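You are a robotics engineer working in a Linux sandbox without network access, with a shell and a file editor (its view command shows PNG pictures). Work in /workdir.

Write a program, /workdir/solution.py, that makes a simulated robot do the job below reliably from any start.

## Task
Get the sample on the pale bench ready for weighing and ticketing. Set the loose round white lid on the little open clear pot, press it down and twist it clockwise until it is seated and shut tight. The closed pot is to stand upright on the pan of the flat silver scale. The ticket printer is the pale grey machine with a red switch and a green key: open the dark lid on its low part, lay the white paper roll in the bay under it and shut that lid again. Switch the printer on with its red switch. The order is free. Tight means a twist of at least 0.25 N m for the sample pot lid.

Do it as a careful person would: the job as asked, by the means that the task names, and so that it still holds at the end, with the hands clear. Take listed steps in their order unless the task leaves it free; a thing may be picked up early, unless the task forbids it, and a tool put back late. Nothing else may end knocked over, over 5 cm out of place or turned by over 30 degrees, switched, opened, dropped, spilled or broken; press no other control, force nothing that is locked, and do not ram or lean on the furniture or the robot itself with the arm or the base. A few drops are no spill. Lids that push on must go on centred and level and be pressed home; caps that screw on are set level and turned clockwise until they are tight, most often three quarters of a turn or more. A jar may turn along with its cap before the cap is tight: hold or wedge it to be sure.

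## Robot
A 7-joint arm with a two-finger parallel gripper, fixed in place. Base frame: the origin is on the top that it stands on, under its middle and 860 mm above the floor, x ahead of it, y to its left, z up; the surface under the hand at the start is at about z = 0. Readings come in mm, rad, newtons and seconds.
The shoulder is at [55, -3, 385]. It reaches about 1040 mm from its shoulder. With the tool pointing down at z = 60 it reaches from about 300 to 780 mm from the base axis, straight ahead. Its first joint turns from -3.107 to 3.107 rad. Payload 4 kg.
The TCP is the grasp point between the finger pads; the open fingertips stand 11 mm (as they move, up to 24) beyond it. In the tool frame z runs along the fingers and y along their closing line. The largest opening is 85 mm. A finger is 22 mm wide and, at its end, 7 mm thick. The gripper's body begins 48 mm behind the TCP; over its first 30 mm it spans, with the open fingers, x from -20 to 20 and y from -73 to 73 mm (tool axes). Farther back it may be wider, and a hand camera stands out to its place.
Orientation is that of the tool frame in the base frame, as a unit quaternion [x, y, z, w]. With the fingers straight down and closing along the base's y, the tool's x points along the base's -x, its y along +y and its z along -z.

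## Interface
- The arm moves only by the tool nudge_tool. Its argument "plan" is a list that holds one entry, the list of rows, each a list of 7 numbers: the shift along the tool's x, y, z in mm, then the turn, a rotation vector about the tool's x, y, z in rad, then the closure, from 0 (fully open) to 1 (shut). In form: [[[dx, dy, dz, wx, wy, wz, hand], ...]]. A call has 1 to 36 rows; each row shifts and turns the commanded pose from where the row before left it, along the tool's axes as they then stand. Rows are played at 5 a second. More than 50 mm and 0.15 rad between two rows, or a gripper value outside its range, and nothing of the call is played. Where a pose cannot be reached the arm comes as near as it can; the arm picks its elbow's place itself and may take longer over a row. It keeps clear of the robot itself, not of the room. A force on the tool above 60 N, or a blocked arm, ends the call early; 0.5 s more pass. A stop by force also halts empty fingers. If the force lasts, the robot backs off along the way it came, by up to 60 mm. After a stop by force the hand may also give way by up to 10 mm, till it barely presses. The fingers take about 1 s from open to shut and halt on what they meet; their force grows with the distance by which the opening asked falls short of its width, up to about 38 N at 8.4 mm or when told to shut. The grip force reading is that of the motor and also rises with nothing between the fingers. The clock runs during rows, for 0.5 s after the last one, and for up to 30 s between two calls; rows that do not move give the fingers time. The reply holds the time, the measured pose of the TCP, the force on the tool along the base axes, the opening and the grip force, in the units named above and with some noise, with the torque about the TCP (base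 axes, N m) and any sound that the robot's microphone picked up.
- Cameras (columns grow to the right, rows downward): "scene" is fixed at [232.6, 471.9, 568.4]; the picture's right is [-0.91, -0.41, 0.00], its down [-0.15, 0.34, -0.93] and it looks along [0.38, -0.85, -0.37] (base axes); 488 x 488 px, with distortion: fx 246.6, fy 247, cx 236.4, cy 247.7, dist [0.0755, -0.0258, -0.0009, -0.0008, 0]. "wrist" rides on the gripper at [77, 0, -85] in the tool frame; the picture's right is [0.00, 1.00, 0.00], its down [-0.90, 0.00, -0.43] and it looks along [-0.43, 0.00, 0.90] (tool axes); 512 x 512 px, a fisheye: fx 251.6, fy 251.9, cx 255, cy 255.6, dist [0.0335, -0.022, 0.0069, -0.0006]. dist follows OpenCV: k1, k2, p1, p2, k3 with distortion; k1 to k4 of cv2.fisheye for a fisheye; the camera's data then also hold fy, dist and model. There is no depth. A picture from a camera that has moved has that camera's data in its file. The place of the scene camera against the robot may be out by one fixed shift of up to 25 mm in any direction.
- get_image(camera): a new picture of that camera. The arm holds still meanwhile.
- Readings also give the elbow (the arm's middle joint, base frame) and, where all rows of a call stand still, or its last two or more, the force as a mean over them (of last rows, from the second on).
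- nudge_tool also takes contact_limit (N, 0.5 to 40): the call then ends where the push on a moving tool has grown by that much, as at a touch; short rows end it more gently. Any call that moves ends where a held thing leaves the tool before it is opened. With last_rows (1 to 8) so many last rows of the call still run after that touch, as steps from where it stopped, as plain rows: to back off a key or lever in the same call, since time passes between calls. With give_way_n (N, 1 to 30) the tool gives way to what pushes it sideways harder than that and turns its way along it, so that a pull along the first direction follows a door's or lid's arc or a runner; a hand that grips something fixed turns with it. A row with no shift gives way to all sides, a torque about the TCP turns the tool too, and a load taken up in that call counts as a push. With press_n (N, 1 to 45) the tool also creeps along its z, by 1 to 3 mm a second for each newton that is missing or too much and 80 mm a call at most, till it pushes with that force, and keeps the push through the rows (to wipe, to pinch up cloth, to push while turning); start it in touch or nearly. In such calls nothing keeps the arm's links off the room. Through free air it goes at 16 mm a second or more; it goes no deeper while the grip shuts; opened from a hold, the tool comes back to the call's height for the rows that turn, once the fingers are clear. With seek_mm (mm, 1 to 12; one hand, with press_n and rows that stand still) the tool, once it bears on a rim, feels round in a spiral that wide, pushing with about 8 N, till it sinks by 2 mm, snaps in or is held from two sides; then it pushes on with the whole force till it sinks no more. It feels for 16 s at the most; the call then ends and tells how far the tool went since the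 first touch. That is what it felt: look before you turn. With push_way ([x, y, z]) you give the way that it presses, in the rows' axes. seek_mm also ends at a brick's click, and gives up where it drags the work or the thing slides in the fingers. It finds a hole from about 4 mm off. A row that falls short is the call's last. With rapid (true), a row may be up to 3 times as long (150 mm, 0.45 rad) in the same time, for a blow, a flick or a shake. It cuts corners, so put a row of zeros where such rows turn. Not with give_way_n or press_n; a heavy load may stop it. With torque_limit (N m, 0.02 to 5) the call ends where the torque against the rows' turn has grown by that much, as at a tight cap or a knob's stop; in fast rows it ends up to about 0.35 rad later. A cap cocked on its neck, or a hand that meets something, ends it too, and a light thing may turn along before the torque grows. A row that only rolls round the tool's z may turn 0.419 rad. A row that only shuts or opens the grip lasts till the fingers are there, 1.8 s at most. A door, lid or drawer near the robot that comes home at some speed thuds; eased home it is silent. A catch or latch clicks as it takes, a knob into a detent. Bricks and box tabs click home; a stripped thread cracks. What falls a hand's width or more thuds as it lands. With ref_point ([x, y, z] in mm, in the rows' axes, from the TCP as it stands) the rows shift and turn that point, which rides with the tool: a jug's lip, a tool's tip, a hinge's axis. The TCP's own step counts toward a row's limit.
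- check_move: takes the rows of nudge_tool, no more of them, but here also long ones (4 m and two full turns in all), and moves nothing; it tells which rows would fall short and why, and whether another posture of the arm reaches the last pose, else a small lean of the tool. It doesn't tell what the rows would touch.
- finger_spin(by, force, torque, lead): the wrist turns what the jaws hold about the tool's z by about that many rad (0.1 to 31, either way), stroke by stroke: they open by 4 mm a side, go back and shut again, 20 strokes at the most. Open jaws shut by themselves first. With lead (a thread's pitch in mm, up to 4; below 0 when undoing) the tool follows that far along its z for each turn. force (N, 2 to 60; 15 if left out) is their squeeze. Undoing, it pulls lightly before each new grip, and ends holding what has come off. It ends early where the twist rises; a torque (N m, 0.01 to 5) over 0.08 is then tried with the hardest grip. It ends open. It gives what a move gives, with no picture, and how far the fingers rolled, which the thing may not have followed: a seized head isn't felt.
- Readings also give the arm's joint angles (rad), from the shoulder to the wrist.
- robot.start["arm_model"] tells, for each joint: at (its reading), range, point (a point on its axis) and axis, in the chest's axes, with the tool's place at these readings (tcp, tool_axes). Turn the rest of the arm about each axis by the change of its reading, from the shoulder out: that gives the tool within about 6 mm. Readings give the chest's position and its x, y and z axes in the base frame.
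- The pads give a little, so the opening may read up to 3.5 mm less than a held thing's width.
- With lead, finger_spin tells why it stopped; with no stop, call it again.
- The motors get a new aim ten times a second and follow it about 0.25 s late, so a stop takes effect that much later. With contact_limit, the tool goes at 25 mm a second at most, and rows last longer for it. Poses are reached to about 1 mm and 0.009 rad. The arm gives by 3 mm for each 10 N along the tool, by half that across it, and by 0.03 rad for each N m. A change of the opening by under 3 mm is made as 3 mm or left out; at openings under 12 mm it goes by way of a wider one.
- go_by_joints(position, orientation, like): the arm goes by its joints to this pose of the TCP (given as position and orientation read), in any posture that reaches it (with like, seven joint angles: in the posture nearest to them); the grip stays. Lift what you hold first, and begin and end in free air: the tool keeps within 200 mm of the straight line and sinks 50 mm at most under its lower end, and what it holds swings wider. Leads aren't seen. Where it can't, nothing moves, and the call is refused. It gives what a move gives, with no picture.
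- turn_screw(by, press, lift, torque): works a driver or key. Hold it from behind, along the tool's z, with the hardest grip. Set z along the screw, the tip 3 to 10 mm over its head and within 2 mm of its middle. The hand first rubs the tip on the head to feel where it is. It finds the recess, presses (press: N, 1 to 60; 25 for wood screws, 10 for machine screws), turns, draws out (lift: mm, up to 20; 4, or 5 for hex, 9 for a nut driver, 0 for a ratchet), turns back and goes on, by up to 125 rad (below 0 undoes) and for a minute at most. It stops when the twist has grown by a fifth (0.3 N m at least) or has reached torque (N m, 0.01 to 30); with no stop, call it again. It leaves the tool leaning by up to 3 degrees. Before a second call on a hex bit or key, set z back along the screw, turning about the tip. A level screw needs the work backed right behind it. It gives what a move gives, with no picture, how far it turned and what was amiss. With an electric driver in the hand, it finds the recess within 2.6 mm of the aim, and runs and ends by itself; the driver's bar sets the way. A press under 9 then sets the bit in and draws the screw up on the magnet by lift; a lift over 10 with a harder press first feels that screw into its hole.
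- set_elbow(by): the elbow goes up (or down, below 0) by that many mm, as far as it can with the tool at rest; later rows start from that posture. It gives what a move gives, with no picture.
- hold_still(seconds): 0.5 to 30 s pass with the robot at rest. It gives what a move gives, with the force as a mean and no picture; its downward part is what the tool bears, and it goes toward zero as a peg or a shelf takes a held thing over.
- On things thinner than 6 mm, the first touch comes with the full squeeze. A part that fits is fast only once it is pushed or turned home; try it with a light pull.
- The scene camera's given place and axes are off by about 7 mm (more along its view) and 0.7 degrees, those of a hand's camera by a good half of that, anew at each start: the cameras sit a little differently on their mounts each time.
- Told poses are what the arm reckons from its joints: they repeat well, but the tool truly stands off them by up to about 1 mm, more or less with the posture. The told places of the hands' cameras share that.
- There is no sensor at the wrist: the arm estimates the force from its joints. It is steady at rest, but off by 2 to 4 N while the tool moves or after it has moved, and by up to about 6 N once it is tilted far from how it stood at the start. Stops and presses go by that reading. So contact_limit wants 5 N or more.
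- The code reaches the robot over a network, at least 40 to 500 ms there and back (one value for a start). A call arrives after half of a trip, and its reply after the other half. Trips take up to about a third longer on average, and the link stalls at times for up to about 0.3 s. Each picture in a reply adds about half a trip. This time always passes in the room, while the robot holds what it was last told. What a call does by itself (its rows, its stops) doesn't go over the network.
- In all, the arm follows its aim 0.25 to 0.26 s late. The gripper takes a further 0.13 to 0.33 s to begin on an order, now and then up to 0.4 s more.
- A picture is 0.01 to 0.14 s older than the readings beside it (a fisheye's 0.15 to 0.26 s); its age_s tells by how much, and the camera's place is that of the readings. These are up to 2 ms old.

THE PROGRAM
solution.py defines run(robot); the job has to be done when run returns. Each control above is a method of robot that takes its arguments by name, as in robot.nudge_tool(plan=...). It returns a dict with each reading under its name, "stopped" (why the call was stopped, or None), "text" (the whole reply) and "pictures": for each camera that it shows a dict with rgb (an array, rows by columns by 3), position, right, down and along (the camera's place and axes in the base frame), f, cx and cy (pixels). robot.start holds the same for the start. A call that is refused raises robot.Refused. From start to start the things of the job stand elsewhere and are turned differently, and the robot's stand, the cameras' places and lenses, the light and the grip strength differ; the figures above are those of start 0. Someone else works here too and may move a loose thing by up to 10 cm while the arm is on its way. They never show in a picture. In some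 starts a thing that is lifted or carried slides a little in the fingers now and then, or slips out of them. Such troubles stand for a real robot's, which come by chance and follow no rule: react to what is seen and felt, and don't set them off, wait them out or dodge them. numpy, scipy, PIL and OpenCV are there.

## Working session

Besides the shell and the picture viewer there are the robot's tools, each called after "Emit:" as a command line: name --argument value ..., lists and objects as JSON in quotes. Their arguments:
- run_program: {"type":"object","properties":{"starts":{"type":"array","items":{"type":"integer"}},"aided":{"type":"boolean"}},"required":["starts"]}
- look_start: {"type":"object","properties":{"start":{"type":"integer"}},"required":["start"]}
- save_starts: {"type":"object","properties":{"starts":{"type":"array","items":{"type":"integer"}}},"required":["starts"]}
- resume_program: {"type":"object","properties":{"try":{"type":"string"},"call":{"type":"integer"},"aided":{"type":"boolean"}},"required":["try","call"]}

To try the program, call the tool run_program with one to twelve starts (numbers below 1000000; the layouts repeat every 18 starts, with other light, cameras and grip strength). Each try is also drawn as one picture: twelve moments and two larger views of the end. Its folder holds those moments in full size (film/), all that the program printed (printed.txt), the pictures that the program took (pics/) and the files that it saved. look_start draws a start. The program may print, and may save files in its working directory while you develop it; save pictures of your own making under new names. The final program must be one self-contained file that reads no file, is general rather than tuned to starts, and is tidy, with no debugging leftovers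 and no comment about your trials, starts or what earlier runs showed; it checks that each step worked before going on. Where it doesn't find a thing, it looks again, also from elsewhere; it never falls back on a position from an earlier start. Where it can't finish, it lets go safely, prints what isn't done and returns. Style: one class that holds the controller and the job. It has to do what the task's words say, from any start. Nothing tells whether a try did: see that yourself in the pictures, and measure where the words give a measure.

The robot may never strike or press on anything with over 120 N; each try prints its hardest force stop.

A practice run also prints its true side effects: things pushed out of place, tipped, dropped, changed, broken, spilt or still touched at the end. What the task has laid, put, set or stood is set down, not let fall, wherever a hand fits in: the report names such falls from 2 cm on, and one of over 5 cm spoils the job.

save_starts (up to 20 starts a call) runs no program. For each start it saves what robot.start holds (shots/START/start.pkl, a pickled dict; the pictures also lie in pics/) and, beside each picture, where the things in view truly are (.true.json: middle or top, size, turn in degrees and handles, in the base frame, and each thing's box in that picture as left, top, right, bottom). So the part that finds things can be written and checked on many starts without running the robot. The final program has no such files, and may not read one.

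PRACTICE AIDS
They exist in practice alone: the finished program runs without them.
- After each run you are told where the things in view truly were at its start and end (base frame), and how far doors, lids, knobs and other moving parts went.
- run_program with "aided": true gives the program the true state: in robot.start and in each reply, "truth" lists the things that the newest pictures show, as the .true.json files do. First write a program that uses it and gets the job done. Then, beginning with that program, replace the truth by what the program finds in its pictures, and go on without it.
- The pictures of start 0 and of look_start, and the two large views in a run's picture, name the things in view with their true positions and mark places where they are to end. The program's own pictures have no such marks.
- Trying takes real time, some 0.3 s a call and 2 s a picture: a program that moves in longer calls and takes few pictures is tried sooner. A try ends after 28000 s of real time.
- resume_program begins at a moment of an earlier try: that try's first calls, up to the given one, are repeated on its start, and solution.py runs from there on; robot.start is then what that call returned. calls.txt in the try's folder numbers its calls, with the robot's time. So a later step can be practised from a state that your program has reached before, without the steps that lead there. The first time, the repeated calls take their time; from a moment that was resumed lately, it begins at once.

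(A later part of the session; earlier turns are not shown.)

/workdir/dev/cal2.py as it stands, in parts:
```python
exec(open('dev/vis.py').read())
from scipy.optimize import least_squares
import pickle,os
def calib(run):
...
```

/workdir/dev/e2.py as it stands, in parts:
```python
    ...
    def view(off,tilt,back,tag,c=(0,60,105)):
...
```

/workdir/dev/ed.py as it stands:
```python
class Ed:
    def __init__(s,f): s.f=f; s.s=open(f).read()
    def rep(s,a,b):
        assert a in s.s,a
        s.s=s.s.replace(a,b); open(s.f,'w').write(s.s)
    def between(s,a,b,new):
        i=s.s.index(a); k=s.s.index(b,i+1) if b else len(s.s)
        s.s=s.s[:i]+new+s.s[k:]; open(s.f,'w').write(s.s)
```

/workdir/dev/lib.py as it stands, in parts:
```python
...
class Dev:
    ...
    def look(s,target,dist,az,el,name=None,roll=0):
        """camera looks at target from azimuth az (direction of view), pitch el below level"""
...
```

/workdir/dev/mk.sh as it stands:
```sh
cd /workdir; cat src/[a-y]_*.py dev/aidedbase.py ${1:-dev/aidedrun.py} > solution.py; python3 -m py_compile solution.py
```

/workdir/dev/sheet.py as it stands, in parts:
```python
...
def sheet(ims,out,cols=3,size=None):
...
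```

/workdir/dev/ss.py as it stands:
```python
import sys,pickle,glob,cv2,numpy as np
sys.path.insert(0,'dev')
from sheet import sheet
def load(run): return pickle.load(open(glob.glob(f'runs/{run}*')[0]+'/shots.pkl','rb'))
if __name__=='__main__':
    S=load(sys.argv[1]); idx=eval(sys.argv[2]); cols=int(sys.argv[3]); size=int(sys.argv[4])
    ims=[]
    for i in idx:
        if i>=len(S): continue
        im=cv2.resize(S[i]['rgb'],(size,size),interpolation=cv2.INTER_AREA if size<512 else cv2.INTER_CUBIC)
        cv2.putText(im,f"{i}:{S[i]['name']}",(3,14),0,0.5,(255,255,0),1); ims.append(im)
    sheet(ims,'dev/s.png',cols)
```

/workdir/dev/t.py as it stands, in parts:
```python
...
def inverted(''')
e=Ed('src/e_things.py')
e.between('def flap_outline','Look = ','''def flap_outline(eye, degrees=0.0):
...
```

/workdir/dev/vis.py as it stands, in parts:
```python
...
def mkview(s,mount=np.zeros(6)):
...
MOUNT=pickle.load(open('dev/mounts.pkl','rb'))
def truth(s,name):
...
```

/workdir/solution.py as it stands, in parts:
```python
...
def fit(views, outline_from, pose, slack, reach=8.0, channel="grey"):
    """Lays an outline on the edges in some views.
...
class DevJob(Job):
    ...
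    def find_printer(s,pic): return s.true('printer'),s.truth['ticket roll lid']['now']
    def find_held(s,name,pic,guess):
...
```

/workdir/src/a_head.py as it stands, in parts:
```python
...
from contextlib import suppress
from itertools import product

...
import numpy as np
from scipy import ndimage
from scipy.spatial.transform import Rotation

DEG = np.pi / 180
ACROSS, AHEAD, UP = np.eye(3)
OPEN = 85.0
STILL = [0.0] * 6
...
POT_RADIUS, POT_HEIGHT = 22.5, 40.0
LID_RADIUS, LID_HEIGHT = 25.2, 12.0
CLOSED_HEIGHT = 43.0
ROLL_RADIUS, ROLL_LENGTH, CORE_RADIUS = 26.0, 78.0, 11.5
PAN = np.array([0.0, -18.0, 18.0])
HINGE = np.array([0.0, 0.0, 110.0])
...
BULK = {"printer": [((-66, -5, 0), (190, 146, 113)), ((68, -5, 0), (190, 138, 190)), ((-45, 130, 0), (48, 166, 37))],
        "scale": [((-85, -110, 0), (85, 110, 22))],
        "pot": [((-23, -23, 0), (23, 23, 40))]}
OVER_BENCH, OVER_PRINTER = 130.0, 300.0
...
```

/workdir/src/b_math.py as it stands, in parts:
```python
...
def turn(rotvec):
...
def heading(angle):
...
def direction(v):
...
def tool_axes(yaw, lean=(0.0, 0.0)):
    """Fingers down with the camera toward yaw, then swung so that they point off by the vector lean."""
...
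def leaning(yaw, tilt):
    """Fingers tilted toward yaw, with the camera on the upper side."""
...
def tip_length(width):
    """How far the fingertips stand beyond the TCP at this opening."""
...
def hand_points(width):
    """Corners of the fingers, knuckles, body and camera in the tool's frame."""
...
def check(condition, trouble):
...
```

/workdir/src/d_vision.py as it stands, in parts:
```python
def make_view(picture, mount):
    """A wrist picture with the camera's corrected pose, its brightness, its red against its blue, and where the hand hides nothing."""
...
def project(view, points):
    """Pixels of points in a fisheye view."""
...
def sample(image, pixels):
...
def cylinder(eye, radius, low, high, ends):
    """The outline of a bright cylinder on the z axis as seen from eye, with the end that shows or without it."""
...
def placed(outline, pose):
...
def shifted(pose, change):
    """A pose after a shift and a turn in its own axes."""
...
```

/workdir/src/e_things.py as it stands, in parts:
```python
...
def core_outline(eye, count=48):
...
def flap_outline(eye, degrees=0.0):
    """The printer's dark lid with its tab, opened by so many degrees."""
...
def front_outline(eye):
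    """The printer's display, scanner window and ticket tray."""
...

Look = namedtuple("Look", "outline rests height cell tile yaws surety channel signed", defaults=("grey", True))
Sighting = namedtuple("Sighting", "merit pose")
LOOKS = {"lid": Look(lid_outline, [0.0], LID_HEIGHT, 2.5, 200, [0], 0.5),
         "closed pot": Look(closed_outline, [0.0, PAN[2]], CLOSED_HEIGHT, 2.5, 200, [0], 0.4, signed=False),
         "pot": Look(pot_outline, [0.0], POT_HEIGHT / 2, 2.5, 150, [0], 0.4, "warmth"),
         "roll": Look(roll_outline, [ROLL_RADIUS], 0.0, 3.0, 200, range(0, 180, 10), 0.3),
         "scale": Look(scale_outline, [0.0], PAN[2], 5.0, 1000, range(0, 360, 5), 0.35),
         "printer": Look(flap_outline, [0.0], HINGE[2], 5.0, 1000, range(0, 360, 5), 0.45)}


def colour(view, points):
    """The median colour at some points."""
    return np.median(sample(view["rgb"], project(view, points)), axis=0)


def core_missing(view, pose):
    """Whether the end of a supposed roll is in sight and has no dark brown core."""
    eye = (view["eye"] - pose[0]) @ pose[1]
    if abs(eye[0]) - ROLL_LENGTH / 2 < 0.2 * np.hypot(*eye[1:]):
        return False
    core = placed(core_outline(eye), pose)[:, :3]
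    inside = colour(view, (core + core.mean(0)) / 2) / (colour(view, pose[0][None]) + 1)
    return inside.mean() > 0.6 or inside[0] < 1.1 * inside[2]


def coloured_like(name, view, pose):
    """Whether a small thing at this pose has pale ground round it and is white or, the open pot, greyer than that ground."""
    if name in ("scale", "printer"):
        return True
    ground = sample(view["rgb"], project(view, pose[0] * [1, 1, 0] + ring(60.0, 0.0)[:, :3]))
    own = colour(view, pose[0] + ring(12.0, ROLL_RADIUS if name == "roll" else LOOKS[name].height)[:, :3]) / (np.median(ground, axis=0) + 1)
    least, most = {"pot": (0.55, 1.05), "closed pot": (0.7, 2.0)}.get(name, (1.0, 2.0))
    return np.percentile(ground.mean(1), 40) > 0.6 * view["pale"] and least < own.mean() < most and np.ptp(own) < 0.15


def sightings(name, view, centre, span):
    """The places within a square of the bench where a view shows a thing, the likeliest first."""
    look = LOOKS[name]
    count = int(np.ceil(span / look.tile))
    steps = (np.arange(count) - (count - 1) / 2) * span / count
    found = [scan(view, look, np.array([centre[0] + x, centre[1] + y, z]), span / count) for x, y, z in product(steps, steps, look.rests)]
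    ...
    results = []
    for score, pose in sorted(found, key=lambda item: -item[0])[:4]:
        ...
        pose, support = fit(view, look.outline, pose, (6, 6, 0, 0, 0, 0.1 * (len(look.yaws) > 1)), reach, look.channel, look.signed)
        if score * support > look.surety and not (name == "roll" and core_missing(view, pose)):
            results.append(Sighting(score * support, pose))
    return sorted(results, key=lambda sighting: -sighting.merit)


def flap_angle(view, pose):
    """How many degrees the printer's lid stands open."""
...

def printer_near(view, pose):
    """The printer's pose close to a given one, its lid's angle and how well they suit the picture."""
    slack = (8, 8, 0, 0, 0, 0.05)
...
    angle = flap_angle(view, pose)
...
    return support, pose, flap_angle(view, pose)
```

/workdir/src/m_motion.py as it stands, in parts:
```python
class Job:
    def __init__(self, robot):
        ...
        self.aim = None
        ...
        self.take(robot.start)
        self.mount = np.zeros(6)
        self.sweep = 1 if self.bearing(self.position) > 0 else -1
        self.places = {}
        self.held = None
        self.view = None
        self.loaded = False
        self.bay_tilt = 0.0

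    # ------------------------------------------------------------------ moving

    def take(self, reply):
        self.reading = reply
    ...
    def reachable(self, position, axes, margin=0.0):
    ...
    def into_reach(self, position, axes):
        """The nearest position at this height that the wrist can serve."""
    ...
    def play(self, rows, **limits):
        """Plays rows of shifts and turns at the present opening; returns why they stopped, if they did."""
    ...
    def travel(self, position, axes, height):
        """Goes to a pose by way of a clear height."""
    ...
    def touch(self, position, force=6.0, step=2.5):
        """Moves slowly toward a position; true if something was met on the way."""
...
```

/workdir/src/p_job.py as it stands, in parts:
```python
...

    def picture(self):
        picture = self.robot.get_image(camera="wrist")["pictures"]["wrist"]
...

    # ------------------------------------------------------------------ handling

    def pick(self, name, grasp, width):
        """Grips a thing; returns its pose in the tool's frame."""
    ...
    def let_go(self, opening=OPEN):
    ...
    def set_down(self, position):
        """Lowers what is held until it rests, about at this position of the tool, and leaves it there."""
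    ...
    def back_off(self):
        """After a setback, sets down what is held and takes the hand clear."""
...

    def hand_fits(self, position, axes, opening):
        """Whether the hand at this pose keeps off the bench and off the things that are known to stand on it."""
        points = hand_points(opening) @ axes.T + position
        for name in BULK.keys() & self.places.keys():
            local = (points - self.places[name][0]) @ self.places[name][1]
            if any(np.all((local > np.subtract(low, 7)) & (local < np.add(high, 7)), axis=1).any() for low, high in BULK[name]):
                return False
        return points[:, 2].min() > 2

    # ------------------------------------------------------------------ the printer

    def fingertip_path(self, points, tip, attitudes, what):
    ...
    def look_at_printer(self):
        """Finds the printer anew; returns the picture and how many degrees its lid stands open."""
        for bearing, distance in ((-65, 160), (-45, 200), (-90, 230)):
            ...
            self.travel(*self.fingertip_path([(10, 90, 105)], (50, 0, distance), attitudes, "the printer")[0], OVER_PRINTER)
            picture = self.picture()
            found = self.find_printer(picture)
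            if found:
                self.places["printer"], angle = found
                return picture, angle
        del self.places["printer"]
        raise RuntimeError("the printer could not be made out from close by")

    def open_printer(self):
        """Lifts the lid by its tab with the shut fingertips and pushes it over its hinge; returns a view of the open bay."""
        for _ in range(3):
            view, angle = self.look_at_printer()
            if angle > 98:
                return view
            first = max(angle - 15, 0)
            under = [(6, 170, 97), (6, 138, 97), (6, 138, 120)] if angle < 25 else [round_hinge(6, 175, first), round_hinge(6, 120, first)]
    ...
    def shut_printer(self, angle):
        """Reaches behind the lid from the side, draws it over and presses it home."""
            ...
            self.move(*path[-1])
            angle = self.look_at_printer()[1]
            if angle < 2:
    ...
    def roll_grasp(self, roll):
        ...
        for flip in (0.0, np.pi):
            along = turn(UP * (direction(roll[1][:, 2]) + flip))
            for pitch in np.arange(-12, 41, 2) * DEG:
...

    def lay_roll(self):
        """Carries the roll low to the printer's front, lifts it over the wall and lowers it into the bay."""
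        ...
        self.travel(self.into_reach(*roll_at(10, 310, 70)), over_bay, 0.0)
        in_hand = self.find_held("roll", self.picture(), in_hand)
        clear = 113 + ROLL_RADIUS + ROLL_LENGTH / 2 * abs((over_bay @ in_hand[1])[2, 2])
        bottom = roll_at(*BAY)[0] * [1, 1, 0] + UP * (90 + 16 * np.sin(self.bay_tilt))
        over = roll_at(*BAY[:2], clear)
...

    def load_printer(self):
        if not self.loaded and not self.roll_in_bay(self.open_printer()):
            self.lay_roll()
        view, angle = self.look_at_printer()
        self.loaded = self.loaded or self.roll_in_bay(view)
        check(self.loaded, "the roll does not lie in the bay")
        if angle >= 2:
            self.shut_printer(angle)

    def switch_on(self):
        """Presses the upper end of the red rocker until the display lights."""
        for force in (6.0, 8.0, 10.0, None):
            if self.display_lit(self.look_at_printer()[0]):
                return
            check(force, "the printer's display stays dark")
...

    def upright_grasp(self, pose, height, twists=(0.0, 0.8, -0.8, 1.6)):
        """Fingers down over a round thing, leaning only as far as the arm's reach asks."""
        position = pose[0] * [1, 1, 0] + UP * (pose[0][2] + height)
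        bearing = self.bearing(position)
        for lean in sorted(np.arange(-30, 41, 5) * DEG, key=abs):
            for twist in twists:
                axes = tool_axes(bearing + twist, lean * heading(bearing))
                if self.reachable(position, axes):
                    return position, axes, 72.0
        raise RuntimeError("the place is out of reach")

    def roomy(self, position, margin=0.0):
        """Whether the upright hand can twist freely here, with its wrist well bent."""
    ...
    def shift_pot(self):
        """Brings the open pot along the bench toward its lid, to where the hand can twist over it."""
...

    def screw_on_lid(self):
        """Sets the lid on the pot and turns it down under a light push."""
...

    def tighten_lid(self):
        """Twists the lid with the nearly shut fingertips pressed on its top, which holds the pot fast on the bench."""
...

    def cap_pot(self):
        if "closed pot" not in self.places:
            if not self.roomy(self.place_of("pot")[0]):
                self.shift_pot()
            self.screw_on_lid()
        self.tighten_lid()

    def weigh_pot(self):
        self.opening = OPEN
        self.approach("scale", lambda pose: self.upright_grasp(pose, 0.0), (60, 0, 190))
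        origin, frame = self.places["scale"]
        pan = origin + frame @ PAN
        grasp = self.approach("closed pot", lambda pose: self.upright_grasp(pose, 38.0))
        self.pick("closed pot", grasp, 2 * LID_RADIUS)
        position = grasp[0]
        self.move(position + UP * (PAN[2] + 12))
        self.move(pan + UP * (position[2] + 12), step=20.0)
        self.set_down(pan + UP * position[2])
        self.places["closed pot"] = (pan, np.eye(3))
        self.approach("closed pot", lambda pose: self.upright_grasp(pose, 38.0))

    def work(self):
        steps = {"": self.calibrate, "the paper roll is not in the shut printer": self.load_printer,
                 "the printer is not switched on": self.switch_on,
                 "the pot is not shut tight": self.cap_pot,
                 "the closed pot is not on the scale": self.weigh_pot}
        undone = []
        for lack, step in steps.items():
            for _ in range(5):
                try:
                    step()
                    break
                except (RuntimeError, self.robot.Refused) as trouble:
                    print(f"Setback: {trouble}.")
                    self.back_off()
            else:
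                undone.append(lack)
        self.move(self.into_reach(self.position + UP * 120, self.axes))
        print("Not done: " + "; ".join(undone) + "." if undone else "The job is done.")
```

```bash
cd /workdir && PYTHONPATH=dev python3 - <<'E'
from ed import Ed
e=Ed('src/e_things.py')
e.between('Look = namedtuple','def colour(','''Look = namedtuple("Look", "outline rests height cell tile yaws surety channel signed", defaults=("grey", True))
Sighting = namedtuple("Sighting", "merit pose")
LOOKS = {"lid": Look(lid_outline, [0.0], LID_HEIGHT, 2.5, 0.6, [0], 0.5),
         "closed pot": Look(closed_outline, [0.0, PAN[2]], CLOSED_HEIGHT, 2.5, 0.6, [0], 0.35, signed=False),
         "pot": Look(pot_outline, [0.0], POT_HEIGHT / 2, 2.5, 0.3, [0], 0.3, "warmth"),
         "roll": Look(roll_outline, [ROLL_RADIUS], 0.0, 3.0, 0.5, range(0, 180, 10), 0.27),
         "scale": Look(scale_outline, [0.0], PAN[2], 5.0, 3.0, range(0, 360, 5), 0.35),
         "printer": Look(flap_outline, [0.0], HINGE[2], 5.0, 3.0, range(0, 360, 5), 0.45)}


''')
e.rep('''    count = int(np.ceil(span / look.tile))''','''    count = int(np.ceil(span / (look.tile * view["eye"][2])))''')
E
R="021_start19 021_start21 021_start23 021_start26 021_start30"; python3 dev/t4.py pot,lid $R; python3 dev/t7.py "pot,roll" $R 020_start13 020_start14
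```

```text
pot start19 good (57, 8) (48, 13) (42, 13) (35, 20) bad
pot start21 good (57, 9) (53, 7) (47, 7) (42, 8) bad (30, 489)
pot start23 good (57, 6) (51, 6) (44, 20) (43, 12) bad
pot start26 good (54, 1) (44, 2) (39, 2) bad
pot start30 good (49, 1) (46, 13) (35, 7) (33, 4) bad
1.7 s
lid start19 good (90, 9) (89, 13) (89, 8) bad
lid start21 good (91, 5) (89, 7) (88, 7) bad
lid start23 good (89, 3) (88, 12) (85, 6) bad
lid start26 good (90, 4) (89, 2) (79, 6) (72, 3) bad
lid start30 good (92, 4) (91, 5) (88, 7) bad
0.6 s
pot 19 m75 [-0.6  0.1 -0. ] 0.0  | 21 m63 [-0.3  0.2 -0. ] 0.0  | 21 m54 [-1.8  2.3 -0. ] 0.0  | 21 m53 [-0.6  1.  -0. ] 0.0  | 21 m64 [-0.8 -0.2 -0. ] 0.0  | 23 m81 [-0.7  0.2  0. ] 0.0  | 26 m82 [ 0.3 -0.1 -0. ] 0.0  | 13 m55 [ 0.6 -0.  -0. ] 0.0  | 13 m76 [-1.1  0.  -0. ] 0.0  | 14 m70 [-0.1  0.5  0. ] 0.0 
roll 19 m48 [-0.4  0.3  0.1] 0.7 [28] | 21 m47 [-0.1 -0.9  0. ] -0.3  | 23 m61 [-0.6 -0.3  0.1] -0.8  | 26 m45 [ 0.7  0.9 -0. ] 0.3  | 13 m42 [ 0.2  0.7 -0. ] 0.3  | 14 m68 [-0.7  0.4  0.1] 0.8 
```

```bash
cd /workdir && python3 - <<'E'
exec(open('dev/vis.py').read())
R="021_start19 021_start21 021_start23 021_start26 020_start13 020_start14".split()
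A=[];B=[]
for r in R:
    S=load(r); s=[s for s in S if s['name']=='pot'][-1]
    v=mkview(s,MOUNT[r]); t=s['truth']['sample pot lid']; c=np.array(t['centre'])-UP*6; P,Ax=s['tool']
    print(r,((c-P)@Ax).round(1),t['tilt'],s['width'])
    px=project(v,c+UP*8); h=80; M=np.float32([[h/130,0,px[0]-h],[0,h/130,px[1]-h]])
    w=np.log(v['warmth'])
    im=cv2.warpAffine(w,M,(260,260),flags=cv2.INTER_CUBIC|cv2.WARP_INVERSE_MAP)
    A.append(np.clip((im-np.median(im))*400+128,0,255).astype(np.uint8))
    im=cv2.warpAffine(v['raw'],M,(260,260),flags=cv2.INTER_CUBIC|cv2.WARP_INVERSE_MAP)
    im=np.clip((im.astype(float)-np.median(im))*2+150,0,255).astype(np.uint8)
    q0=project(v,placed(cylinder(v['eye']-c,25.2,0,12,True),(c,np.eye(3)))[:,:3])
    for q,ok in zip(q0,sample(v['clear'],q0)):
        q=((q-px+h)*130/h).round().astype(int)
        if 0<=q.min() and q.max()<259: im[q[1]:q[1]+2,q[0]:q[0]+2]=(255,0,0) if ok>.99 else (0,0,255)
    B.append(im)
S=load('021_start21'); print([(s['name'],s['by']) for s in S[-16:]])
sheet(A+B,'dev/s.png',6)
E
```

```text
021_start19 [ 0.2 -0.2 23.1] 0 50.7
021_start21 [-0.6 -0.5 22.6] 0 50.8
021_start23 [-0.8  0.3 22.8] 0 50.7
021_start26 [ 0.1  0.3 23.6] 0 50.8
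020_start13 [ 0.7 -1.1 22.2] 0 50.4
020_start14 [-0.6 -0.1 22.7] 0 50.8
[('roll', 'lay_roll'), ('lay_roll', 'load_printer'), ('look_at_printer', 'load_printer'), ('look_at_printer', 'shut_printer'), ('look_at_printer', 'switch_on'), ('look_at_printer', 'switch_on'), ('look_at_printer', 'switch_on'), ('pot', 'shift_pot'), ('pot', 'shift_pot'), ('pot', 'shift_pot'), ('lid', 'screw_on_lid'), ('pot', 'screw_on_lid'), ('closed pot', 'tighten_lid'), ('scale', 'weigh_pot'), ('closed pot', 'weigh_pot'), ('closed pot', 'weigh_pot')]
```

View /workdir/dev/s.png

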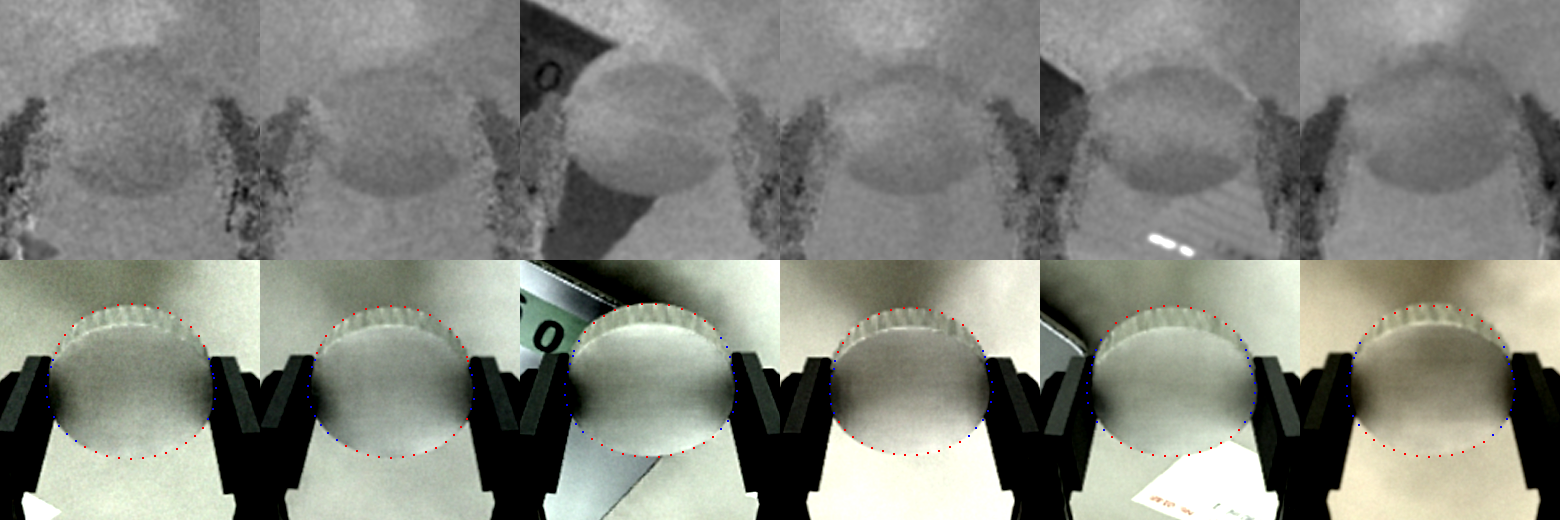

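```bash
cd /workdir && PYTHONPATH=dev python3 - <<'E'
from ed import Ed
e=Ed('src/a_head.py')
e.rep('from scipy import ndimage\n','from scipy.optimize import least_squares\n')
e=Ed('src/e_things.py')
e.between('def core_missing','def coloured_like','''def end_in_sight(view, roll):
    eye = (view["eye"] - roll[0]) @ roll[1]
    return abs(eye[0]) - ROLL_LENGTH / 2 > 0.2 * np.hypot(*eye[1:])


def core_shows(view, roll):
    """Whether the near end of a supposed roll has a dark brown core."""
    core = placed(core_outline((view["eye"] - roll[0]) @ roll[1]), roll)[:, :3]
    inside = colour(view, (core + core.mean(0)) / 2) / (colour(view, roll[0][None]) + 1)
    return inside.mean() < 0.6 and inside[0] > 1.1 * inside[2]


''')
e.rep('''        if score * support > look.surety and not (name == "roll" and core_missing(view, pose)):
            results.append(Sighting(score * support, pose))
    return sorted(results, key=lambda sighting: -sighting.merit)
''','''        if score * support > look.surety and (name != "roll" or not end_in_sight(view, pose) or core_shows(view, pose)):
            results.append(Sighting(score * support, pose))
    return sorted(results, key=lambda sighting: -sighting.merit)


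def find(name, view, near):
    """The pose of a thing that should be close to a given pose, or None."""
    return next((sighting.pose for sighting in sightings(name, view, near[0], 280)), None)


def mount_error(views, tops):
    """The change of the camera's mount that brings several sightings of the lid's top together, and the misfit in pixels."""
    def misfits(guess):
        top = np.append(guess[6:], LID_HEIGHT)
        parts = [guess[:3] / 2.5, guess[3:6] / (0.3 * DEG)]
        for view, seen in zip(views, tops):
            eye, axes = shifted((view["eye"], view["axes"]), guess[:6])
            parts.append((project(dict(view, eye=eye, axes=axes), top) - project(view, seen)) / 0.4)
            parts.append([(np.linalg.norm(top - eye) - np.linalg.norm(seen - view["eye"])) / 1.2])
        return np.concatenate(parts)

    result = least_squares(misfits, np.append(np.zeros(6), tops[0][:2]), x_scale=[1, 1, 1, 0.01, 0.01, 0.01, 1, 1])
    return result.x[:6], 0.4 * np.abs(result.fun[6:]).max()
''')
e.between('def printer_near',None,'''def printer_near(view, pose):
    """The printer's pose close to a given one, and how well it suits the picture."""
    slack = (8, 8, 0, 0, 0, 0.05)
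    pose, _ = fit(view, front_outline, pose, slack, 10.0)
    angle = flap_angle(view, pose)
    pose, support = fit(view, lambda eye: np.vstack([front_outline(eye), flap_outline(eye, angle)]), pose, slack, 4.0)
    return Sighting(support, pose)


def on_printer(pose, xs, ys, zs):
    return pose[0] + np.array(list(product(xs, ys, zs)), float) @ pose[1].T


def roll_in_bay(view, printer):
    """Whether the open bay, which is shaded when empty, holds something as bright as its rim."""
    rim = colour(view, on_printer(printer, range(-40, 41, 10), [115], [106])).mean()
    return max(colour(view, on_printer(printer, range(-20, 21, 5), [y], [80])).mean() for y in (45, 55, 65)) / rim


def display_lit(view, printer):
    """Whether green letters show on the printer's display."""
    red, green, blue = sample(view["rgb"], project(view, on_printer(printer, range(90, 163, 2), [134.5], range(138, 167, 2)))).T
    return np.mean(green - (red + blue) / 2 > 30)
''')
E
python3 - <<'E'
exec(open('/workdir/dev/vis.py').read())
for r in "021_start30 021_start19 021_start21 021_start23 021_start26 020_start13 020_start14".split():
    S=load(r); o=[]
    for s in S:
        v=mkview(s,MOUNT[r])
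        if s['name']=='look_at_printer':
            T=truth(s,'printer'); a=s['truth']['ticket roll lid']['now']; p=(np.array(s['truth']['ticket roll']['centre'])-T[0])@T[1]
            if a>90: o.append('bay %s %.2f'%(p.round() if p[1]<100 else '-',roll_in_bay(v,T)))
            o.append('d%d %.2f'%(s['truth']['ticket station power switch']['now']>0,display_lit(v,T)))
        if s['name']=='lay_roll':
            t=s['truth']['ticket roll']; c=np.array(t['centre'],float); P,A=s['tool']; 
            ax=turn(UP*t['yaw']*DEG); 
            q,su=fit(v,core_outline,(c+(2,-2,1),ax),(8,3,5,0,0.15,0),20); o.append('HELD %s s%.2f tilt %s/%.1f'%(((q[0]-c)@ax).round(1),su,t['tilt'],np.arcsin(q[1][2,0])/DEG))
    print(r[9:],*o,sep=' | ')
E
```

```text
30 | d0 0.00 | bay - 0.75 | d0 0.00
19 | d0 0.00 | bay - 0.76 | d0 0.00 | HELD [ 1.8 -0.8  2.7] s1.00 tilt 8/-0.1 | bay [ 2. 49. 61.] 1.06 | d0 0.00 | d0 0.00 | d0 0.00 | d0 0.00 | d1 0.43
21 | d0 0.00 | bay - 0.75 | d0 0.00 | HELD [-1.4  0.3  2.4] s1.00 tilt 8/0.3 | bay [ 2. 50. 61.] 1.06 | d0 0.00 | d0 0.00 | d0 0.00 | d0 0.00 | d1 0.46
23 | d0 0.00 | bay - 0.78 | d0 0.00 | HELD [-0.8  0.7  2.3] s1.00 tilt 26/-0.1 | bay [ 3. 54. 61.] 1.06 | d0 0.00 | d0 0.00 | d0 0.00 | d1 0.43
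26 | d0 0.00 | bay - 0.76 | d0 0.00 | HELD [ 1.6 -0.9  3.7] s1.00 tilt 6/-0.8 | bay [ 3. 52. 61.] 1.04 | d0 0.00 | d0 0.00 | d0 0.00 | d1 0.46
13 | d0 0.00 | bay - 0.67 | d0 0.00 | bay - 0.79 | d0 0.00 | HELD [-0.3  0.3  3.1] s1.00 tilt 5/0.2 | bay [-0. 53. 61.] 1.07 | d0 0.00 | bay [-0. 53. 61.] 1.06 | d0 0.00 | d0 0.00 | d0 0.00 | d1 0.36
14 | d0 0.00 | bay - 0.67 | d0 0.00 | bay - 0.81 | d0 0.00 | HELD [-1.1 -1.2  1.5] s0.69 tilt 14/-0.8 | bay [ 3. 46. 61.] 1.11 | d0 0.00 | bay [ 3. 46. 61.] 1.07 | d0 0.00 | d0 0.00 | d0 0.00 | d1 0.41
```

```bash
cd /workdir && PYTHONPATH=dev python3 - <<'E'
from ed import Ed
e=Ed('src/e_things.py')
e.rep('''for y in (45, 55, 65)) / rim''','''for y in (45, 55, 65)) > 0.93 * rim''')
e.rep('''(red + blue) / 2 > 30)''','''(red + blue) / 2 > 30) > 0.1''')
e=Ed('src/m_motion.py')
e.between('''        self.mount = np.zeros(6)''','''    # ----''','''        self.mount = np.zeros(6)
        self.sweep = 1 if self.bearing(self.position) > 0 else -1
        self.survey_radii = cycle((470.0, 560.0, 380.0))
        self.places = {}
        self.ruled_out = []
        self.held = None
        self.view = None
        self.loaded = False
        self.bay_tilt = 0.0

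''')
e=Ed('src/a_head.py'); e.rep('import product','import cycle, product')
e=Ed('src/p_job.py')
e.between('''    def picture(self):''','''    # ------------------------------------------------------------------ handling''','''    def look(self):
        picture = self.robot.get_image(camera="wrist")["pictures"]["wrist"]
        self.view = make_view(dict(picture, width=self.width), self.mount)
        return self.view

    def survey(self, *names):
        """Sweeps the camera over the whole bench, on another track each time, and notes where these things are."""
        side = self.sweep = -self.sweep
        radius, views = next(self.survey_radii), []
        for bearing in side * np.arange(-105, 71, 35) * DEG:
            self.travel(self.shoulder * [1, 1, 0] + radius * heading(bearing) + 340 * UP, leaning(bearing + side * np.pi / 2, 25 * DEG), 340)
            views.append(self.look())
        for name in names:
            found = [sighting for view in views for sighting in sightings(name, view, view["eye"], 1000)
                     if name != "roll" or end_in_sight(view, sighting.pose)]
            found = [sighting for sighting in found
                     if all(other != name or np.linalg.norm(sighting.pose[0] - place) > 25 for other, place in self.ruled_out)]
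            if found:
                self.places[name] = max(found, key=lambda sighting: sighting.merit).pose

    def place_of(self, name):
        if name not in self.places:
            self.survey(name)
        check(name in self.places, f"the {name} was not found")
        return self.places[name]

    def forget(self, name):
        self.ruled_out.append((name, self.places.pop(name)[0]))

    def calibrate(self):
        """Looks at the lid from several sides and works out how the camera really sits on its mount."""
        if not self.places:
            self.survey("printer", "scale", "roll", "lid", "pot")
        views, tops = [], []
        for twist, lean, offset in ((2.2, (0.0, 0.0), (50, 0, 110)), (1.0, (-0.2, 0.3), (90, 30, 220)), (0.0, (0.3, 0.0), (20, 20, 130)),
                                    (-1.0, (0.1, -0.35), (30, -30, 110)), (-2.2, (0.0, 0.0), (50, 0, 60))):
            top = self.place_of("lid")[0] + UP * LID_HEIGHT
            axes = turn(UP * self.bearing(top)) @ tool_axes(twist, lean)
            self.travel(self.into_reach(top - axes @ offset, axes), axes, OVER_BENCH)
            found = find("lid", self.look(), self.places["lid"])
            if found:
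                self.places["lid"] = found
                views.append(self.view)
                tops.append(fit(self.view, lid_outline, found, (10, 10, 10, 0, 0, 0), 4.0)[0][0] + UP * LID_HEIGHT)
        if not views:
            self.forget("lid")
        check(len(views) >= 4, "the lid could not be made out from all sides")
        change, misfit = mount_error(views, tops)
        check(misfit < 1.5, "the views of the lid do not agree")
        self.mount += change

    def approach(self, name, grasp_of, offset=(40, 0, 95)):
        """Goes to just short of a thing and finds it anew from there; returns the tool's pose for it."""
        for _ in range(4):
            before = self.place_of(name)
            position, axes, _ = grasp_of(before)
            for farther in (0.0, 140.0):
                station = self.into_reach(position - axes @ (offset + UP * farther), axes)
                self.travel(station, axes, 0.0 if self.held else OVER_BENCH)
                found = find(name, self.look(), before)
                if found:
                    break
            if not found:
                self.forget(name)
                check(not self.held, f"the {name} is no longer where it was")
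                continue
            self.places[name] = found
            if np.linalg.norm(found[0] - before[0]) < 25:
                return grasp_of(found)
        raise RuntimeError(f"the {name} could not be made out from close by")

''')
e.rep('''    def hand_fits(self, position, axes, opening):
        """Whether the hand at this pose keeps off the bench and off the things that are known to stand on it."""
        points = hand_points(opening) @ axes.T + position
        for name in BULK.keys() & self.places.keys():
            local = (points - self.places[name][0]) @ self.places[name][1]
            if any(np.all((local > np.subtract(low, 7)) & (local < np.add(high, 7)), axis=1).any() for low, high in BULK[name]):
                return False
        return points[:, 2].min() > 2
''','''    def hand_fits(self, position, axes, opening):
        """Whether the hand at this pose keeps off the bench and off the things that are known to stand beside it."""
        points = hand_points(opening) @ axes.T + position
        for name in BULK.keys() & self.places.keys():
            origin, frame = self.places[name]
            local = (points - origin) @ frame
            struck = any(np.all((local > np.subtract(low, 7)) & (local < np.add(high, 7)), axis=1).any() for low, high in BULK[name])
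            if struck and np.hypot(*(position - origin)[:2]) > 20:
                return False
        return points[:, 2].min() > 2
''')
e.rep('''            picture = self.picture()
            found = self.find_printer(picture)
            if found:
                self.places["printer"], angle = found
                return picture, angle
''','''            view, known = self.look(), self.places["printer"]
            guesses = [known] + [sighting.pose for sighting in sightings("printer", view, known[0], 280)]
            support, pose = max((printer_near(view, guess) for guess in guesses), key=lambda sighting: sighting.merit)
            if support > 0.65:
                self.places["printer"] = pose
                return flap_angle(view, pose)
''')
e.rep('''"""Finds the printer anew; returns the picture and how many degrees its lid stands open."""''','''"""Finds the printer anew; returns how many degrees its lid stands open."""''')
e.rep('''        del self.places["printer"]
        raise''','''        self.forget("printer")
        raise''')
e.rep('''and pushes it over its hinge; returns a view of the open bay."""''','''and pushes it over its hinge."""''')
e.rep('''            view, angle = self.look_at_printer()
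            if angle > 98:
                return view
''','''            angle = self.look_at_printer()
            if angle > 98:
                return
''')
e.rep("angle = self.look_at_printer()[1]","angle = self.look_at_printer()")
e.rep("direction(roll[1][:, 2])","direction(roll[1][:, 0])")
e.rep('''        in_hand = self.find_held("roll", self.picture(), in_hand)
        clear = 113 + ROLL_RADIUS + ROLL_LENGTH / 2 * abs((over_bay @ in_hand[1])[2, 2])
''','''        in_hand = self.roll_in_hand(in_hand)
        clear = 113 + ROLL_RADIUS + ROLL_LENGTH / 2 * abs((over_bay @ in_hand[1])[2, 0])
''')
e.rep('''    def lay_roll(self):''','''    def roll_in_hand(self, gripped):
        """Checks by its core that the roll has not sagged since it was gripped; returns its pose in the tool's frame."""
        view, roll = self.look(), (self.position + self.axes @ gripped[0], self.axes @ gripped[1])
        if not end_in_sight(view, roll):
            return gripped
        seen, support = fit(view, core_outline, roll, (8, 3, 5, 0, 0, 0), 20.0)
        slide = (seen[0] - roll[0]) @ roll[1]
        print("held", np.round(slide, 1), round(support, 2), end="; ")
        check(support > 0.5 and abs(slide[0]) < 15 and abs(slide[2]) < 6, "the roll has slid in the fingers")
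        return shifted(gripped, [slide[0], 0, 0, 0, 0, 0])

    def lay_roll(self):''')
e.between('''    def load_printer(self):''','''    def switch_on''','''    def load_printer(self):
        if not self.loaded:
            self.open_printer()
            if not roll_in_bay(self.view, self.places["printer"]):
                self.lay_roll()
        angle = self.look_at_printer()
        self.loaded = self.loaded or (angle > 98 and roll_in_bay(self.view, self.places["printer"]))
        check(self.loaded, "the roll does not lie in the open bay")
        if angle >= 2:
            self.shut_printer(angle)

''')
e.rep('''            if self.display_lit(self.look_at_printer()[0]):
''','''            self.look_at_printer()
            if display_lit(self.view, self.places["printer"]):
''')
e.between('''    def upright_grasp(''','''    def roomy''','''    def upright_grasp(self, pose, height, twists=(0.0, 0.8, -0.8, 1.6)):
        """Fingers down over a round thing and clear of its neighbours, leaning only as far as the arm's reach asks."""
        position = pose[0] + UP * height
        bearing = self.bearing(position)
        for lean in sorted(np.arange(-30, 41, 5) * DEG, key=abs):
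            choices = [tool_axes(bearing + twist, lean * heading(bearing)) for twist in twists]
            choices = [axes for axes in choices if self.reachable(position, axes)]
            if choices:
                return position, max(choices, key=lambda axes: self.hand_fits(position, axes, 72.0)), 72.0
        raise RuntimeError("the place is out of reach")

''')
e.between('''    def screw_on_lid(self):''','''    def tighten_lid''','''    def seat_lid(self, in_hand):
        """Lowers the held lid on to the pot; true if it went over the neck."""
        over_neck = POT_HEIGHT - 6.0
        _, axes, _ = self.approach("pot", lambda pose: self.upright_grasp(pose, over_neck + in_hand[0][2], [2.3]), (62, 0, 14))
        position = self.places["pot"][0] + UP * over_neck - axes @ in_hand[0]
        self.move(position + UP * 14, axes, within=0.8)
        met = self.touch(position - UP * 4, 6.0, 1.5)
        print("neck", np.round(self.position - position, 1), met, self.rel())
        if met and abs(self.position[2] - position[2]) < 3:
            return True
        self.move(position + UP * 16)
        return False

    def screw_on_lid(self):
        """Sets the lid on the pot and turns it down under a light push."""
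        grasp = self.approach("lid", lambda pose: self.upright_grasp(pose, tip_length(2 * LID_RADIUS) + 2.5, (2.3, 1.5, 0.7, 0.0)))
        in_hand = self.pick("lid", grasp, 2 * LID_RADIUS)
        lifted = grasp[0] + UP * (POT_HEIGHT + 8)
        self.move(lifted)
        if not any(self.seat_lid(in_hand) for _ in range(2)):
            self.travel(lifted, grasp[1], 0.0)
            raise RuntimeError("the lid does not go over the pot's neck")
        z = self.position[2]
        self.play([STILL] * 3 + [[0, 0, 0, 0, 0, 0.2]] * 24, press_n=22.0)
        print("turned", round(self.position[2] - z, 1), self.rel())
        self.let_go(72.0)
        del self.places["lid"], self.places["pot"]
        self.places["closed pot"] = (self.position * [1, 1, 0], np.eye(3))
        self.move(self.position + UP * 50)

''')
e.between('''    def cap_pot(self):''',None,'''    def cap_pot(self):
        if not self.places.keys() & {"pot", "closed pot"}:
            self.survey("pot", "closed pot")
        if "closed pot" not in self.places:
            if not self.roomy(self.place_of("pot")[0]):
                self.shift_pot()
            self.screw_on_lid()
        self.tighten_lid()

    def pan_in_view(self):
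        """Finds the scale anew; returns the middle of its pan."""
        self.opening = OPEN
        self.approach("scale", lambda pose: self.upright_grasp(pose, 0.0), (60, 0, 190))
        origin, frame = self.places["scale"]
        return origin + frame @ PAN

    def weigh_pot(self):
        """Carries the closed pot low over the bench and stands it in the middle of the pan."""
        self.place_of("closed pot")
        pan = self.pan_in_view()
        grasp = self.approach("closed pot", lambda pose: self.upright_grasp(pose, 38.0))
        self.pick("closed pot", grasp, 2 * LID_RADIUS)
        self.move(grasp[0] * [1, 1, 0] + UP * (PAN[2] + 50))
        self.move(pan + UP * 50, step=20.0)
        self.places["closed pot"] = (pan, np.eye(3))
        self.set_down(pan + UP * 38)
        pan = self.pan_in_view()
        found = find("closed pot", self.view, self.places["closed pot"])
        check(found and np.linalg.norm(found[0] - pan) < 25, "the closed pot does not stand in the middle of the pan")

    def attempt(self, step):
        """Runs a step, anew after each setback; true if it came through."""
        for _ in range(6):
            try:
                step()
                return True
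            except (RuntimeError, self.robot.Refused) as trouble:
                print(f"Setback: {trouble}.")
                self.back_off()
        return False

    def work(self):
        steps = {"the paper roll is not in the shut printer": self.load_printer,
                 "the printer is not switched on": self.switch_on,
                 "the pot is not shut tight": self.cap_pot,
                 "the closed pot is not on the scale": self.weigh_pot}
        self.attempt(self.calibrate)
        undone = [lack for lack, step in steps.items() if not self.attempt(step)]
        self.move(self.into_reach(self.position + UP * 120, self.axes))
        print("Not done: " + "; ".join(undone) + "." if undone else "The job is done.")
''')
E
cat > dev/aidedbase.py <<'E'

import pickle,sys,traceback
class DevJob(Job):
    def __init__(s,robot):
        s.truth={}; s.shots=[]
        Job.__init__(s,robot)
        if hasattr(robot,'_g'): return
        g=robot._g=robot.go_by_joints
        def gj(**k):
            print('JUMP',sys._getframe(4).f_code.co_name,np.round(s.reading['joint angles'],1),np.round(k['like'],1))
            try: return g(**k)
            except robot.Refused: print('refused'); raise
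        robot.go_by_joints=gj
    def take(s,rep):
        for x in rep.get('truth') or []: s.truth[x['name']]=x
        if rep.get('stopped') and 'changed by as much' not in rep['stopped'] and 'torque grew' not in rep['stopped']: print('STOP',[sys._getframe(k).f_code.co_name for k in (3,4)],rep['stopped'][:70],np.round(rep['position']),rep['width'])
        return Job.take(s,rep)
    def look(s):
        rep=s.robot.get_image(camera='wrist'); pic=rep['pictures']['wrist']
        for x in rep.get('truth') or []: s.truth[x['name']]=x
        d={k:v for k,v in pic.items() if k in('rgb','position','right','down','along','f','fy','cx','cy','dist','model','age_s')}
        f=sys._getframe(1); tag=f.f_code.co_name
        if tag=='approach': tag=f.f_locals['name']
        d.update(tool=(s.position,s.axes),name=tag,by=f.f_back.f_code.co_name,truth=dict(s.truth),width=s.width,mount=s.mount.copy(),seen=[x['name'] for x in rep.get('truth') or []]); s.shots.append(d)
        s.view=make_view(d,s.mount); return s.view
    def true(s,name):
        T=s.truth
        if name=='printer':
            t=T['ticket roll lid']; a=direction(t['axis']); o=np.array(t['pivot'])-60*heading(a); o[2]=0
            return o,turn(UP*a)
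        t=T[{'pot':'sample pot','lid':'sample pot lid','closed pot':'sample pot','roll':'ticket roll','scale':'check scale'}[name]]
        c=np.array(t['centre'],float)
        if name!='roll': c[2]=round(c[2]-t['size'][2]/2)
        return c,None
    def audit(s,what,name,tol):
        with suppress(KeyError):
            if name not in s.places: print('MISS',what,name); return
            e=s.places[name][0]-s.true(name)[0]
            if np.abs(e).max()>tol: print('ERR',what,name,np.round(e,1))
    def survey(s,*names):
        Job.survey(s,*names)
        for n in names: s.audit('survey',n,20)
    def approach(s,name,*a):
        r=Job.approach(s,name,*a); s.audit('close',name,1.8); return r
    def look_at_printer(s):
        r=Job.look_at_printer(s); s.audit('close','printer',2.5); return r
    def forget(s,name): print('FORGET',name); Job.forget(s,name)
    def rel(s):
        with suppress(KeyError):
            a,b=s.truth['sample pot'],s.truth['sample pot lid']; return int((b['yaw']-a['yaw'])%360),int(a['yaw'])
    def move(s,position,axes=None,step=35.0,within=2.0):
        ok=Job.move(s,position,axes,step,within)
        if not ok: print('SHORT',[sys._getframe(k).f_code.co_name for k in (1,2)],np.round(s.position-position),s.reading['joint angles'])
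        return ok
E
sh dev/mk.sh; grep -n "self.picture\|find_held\|note_places" src/*.py
```

```text
(no output)
```

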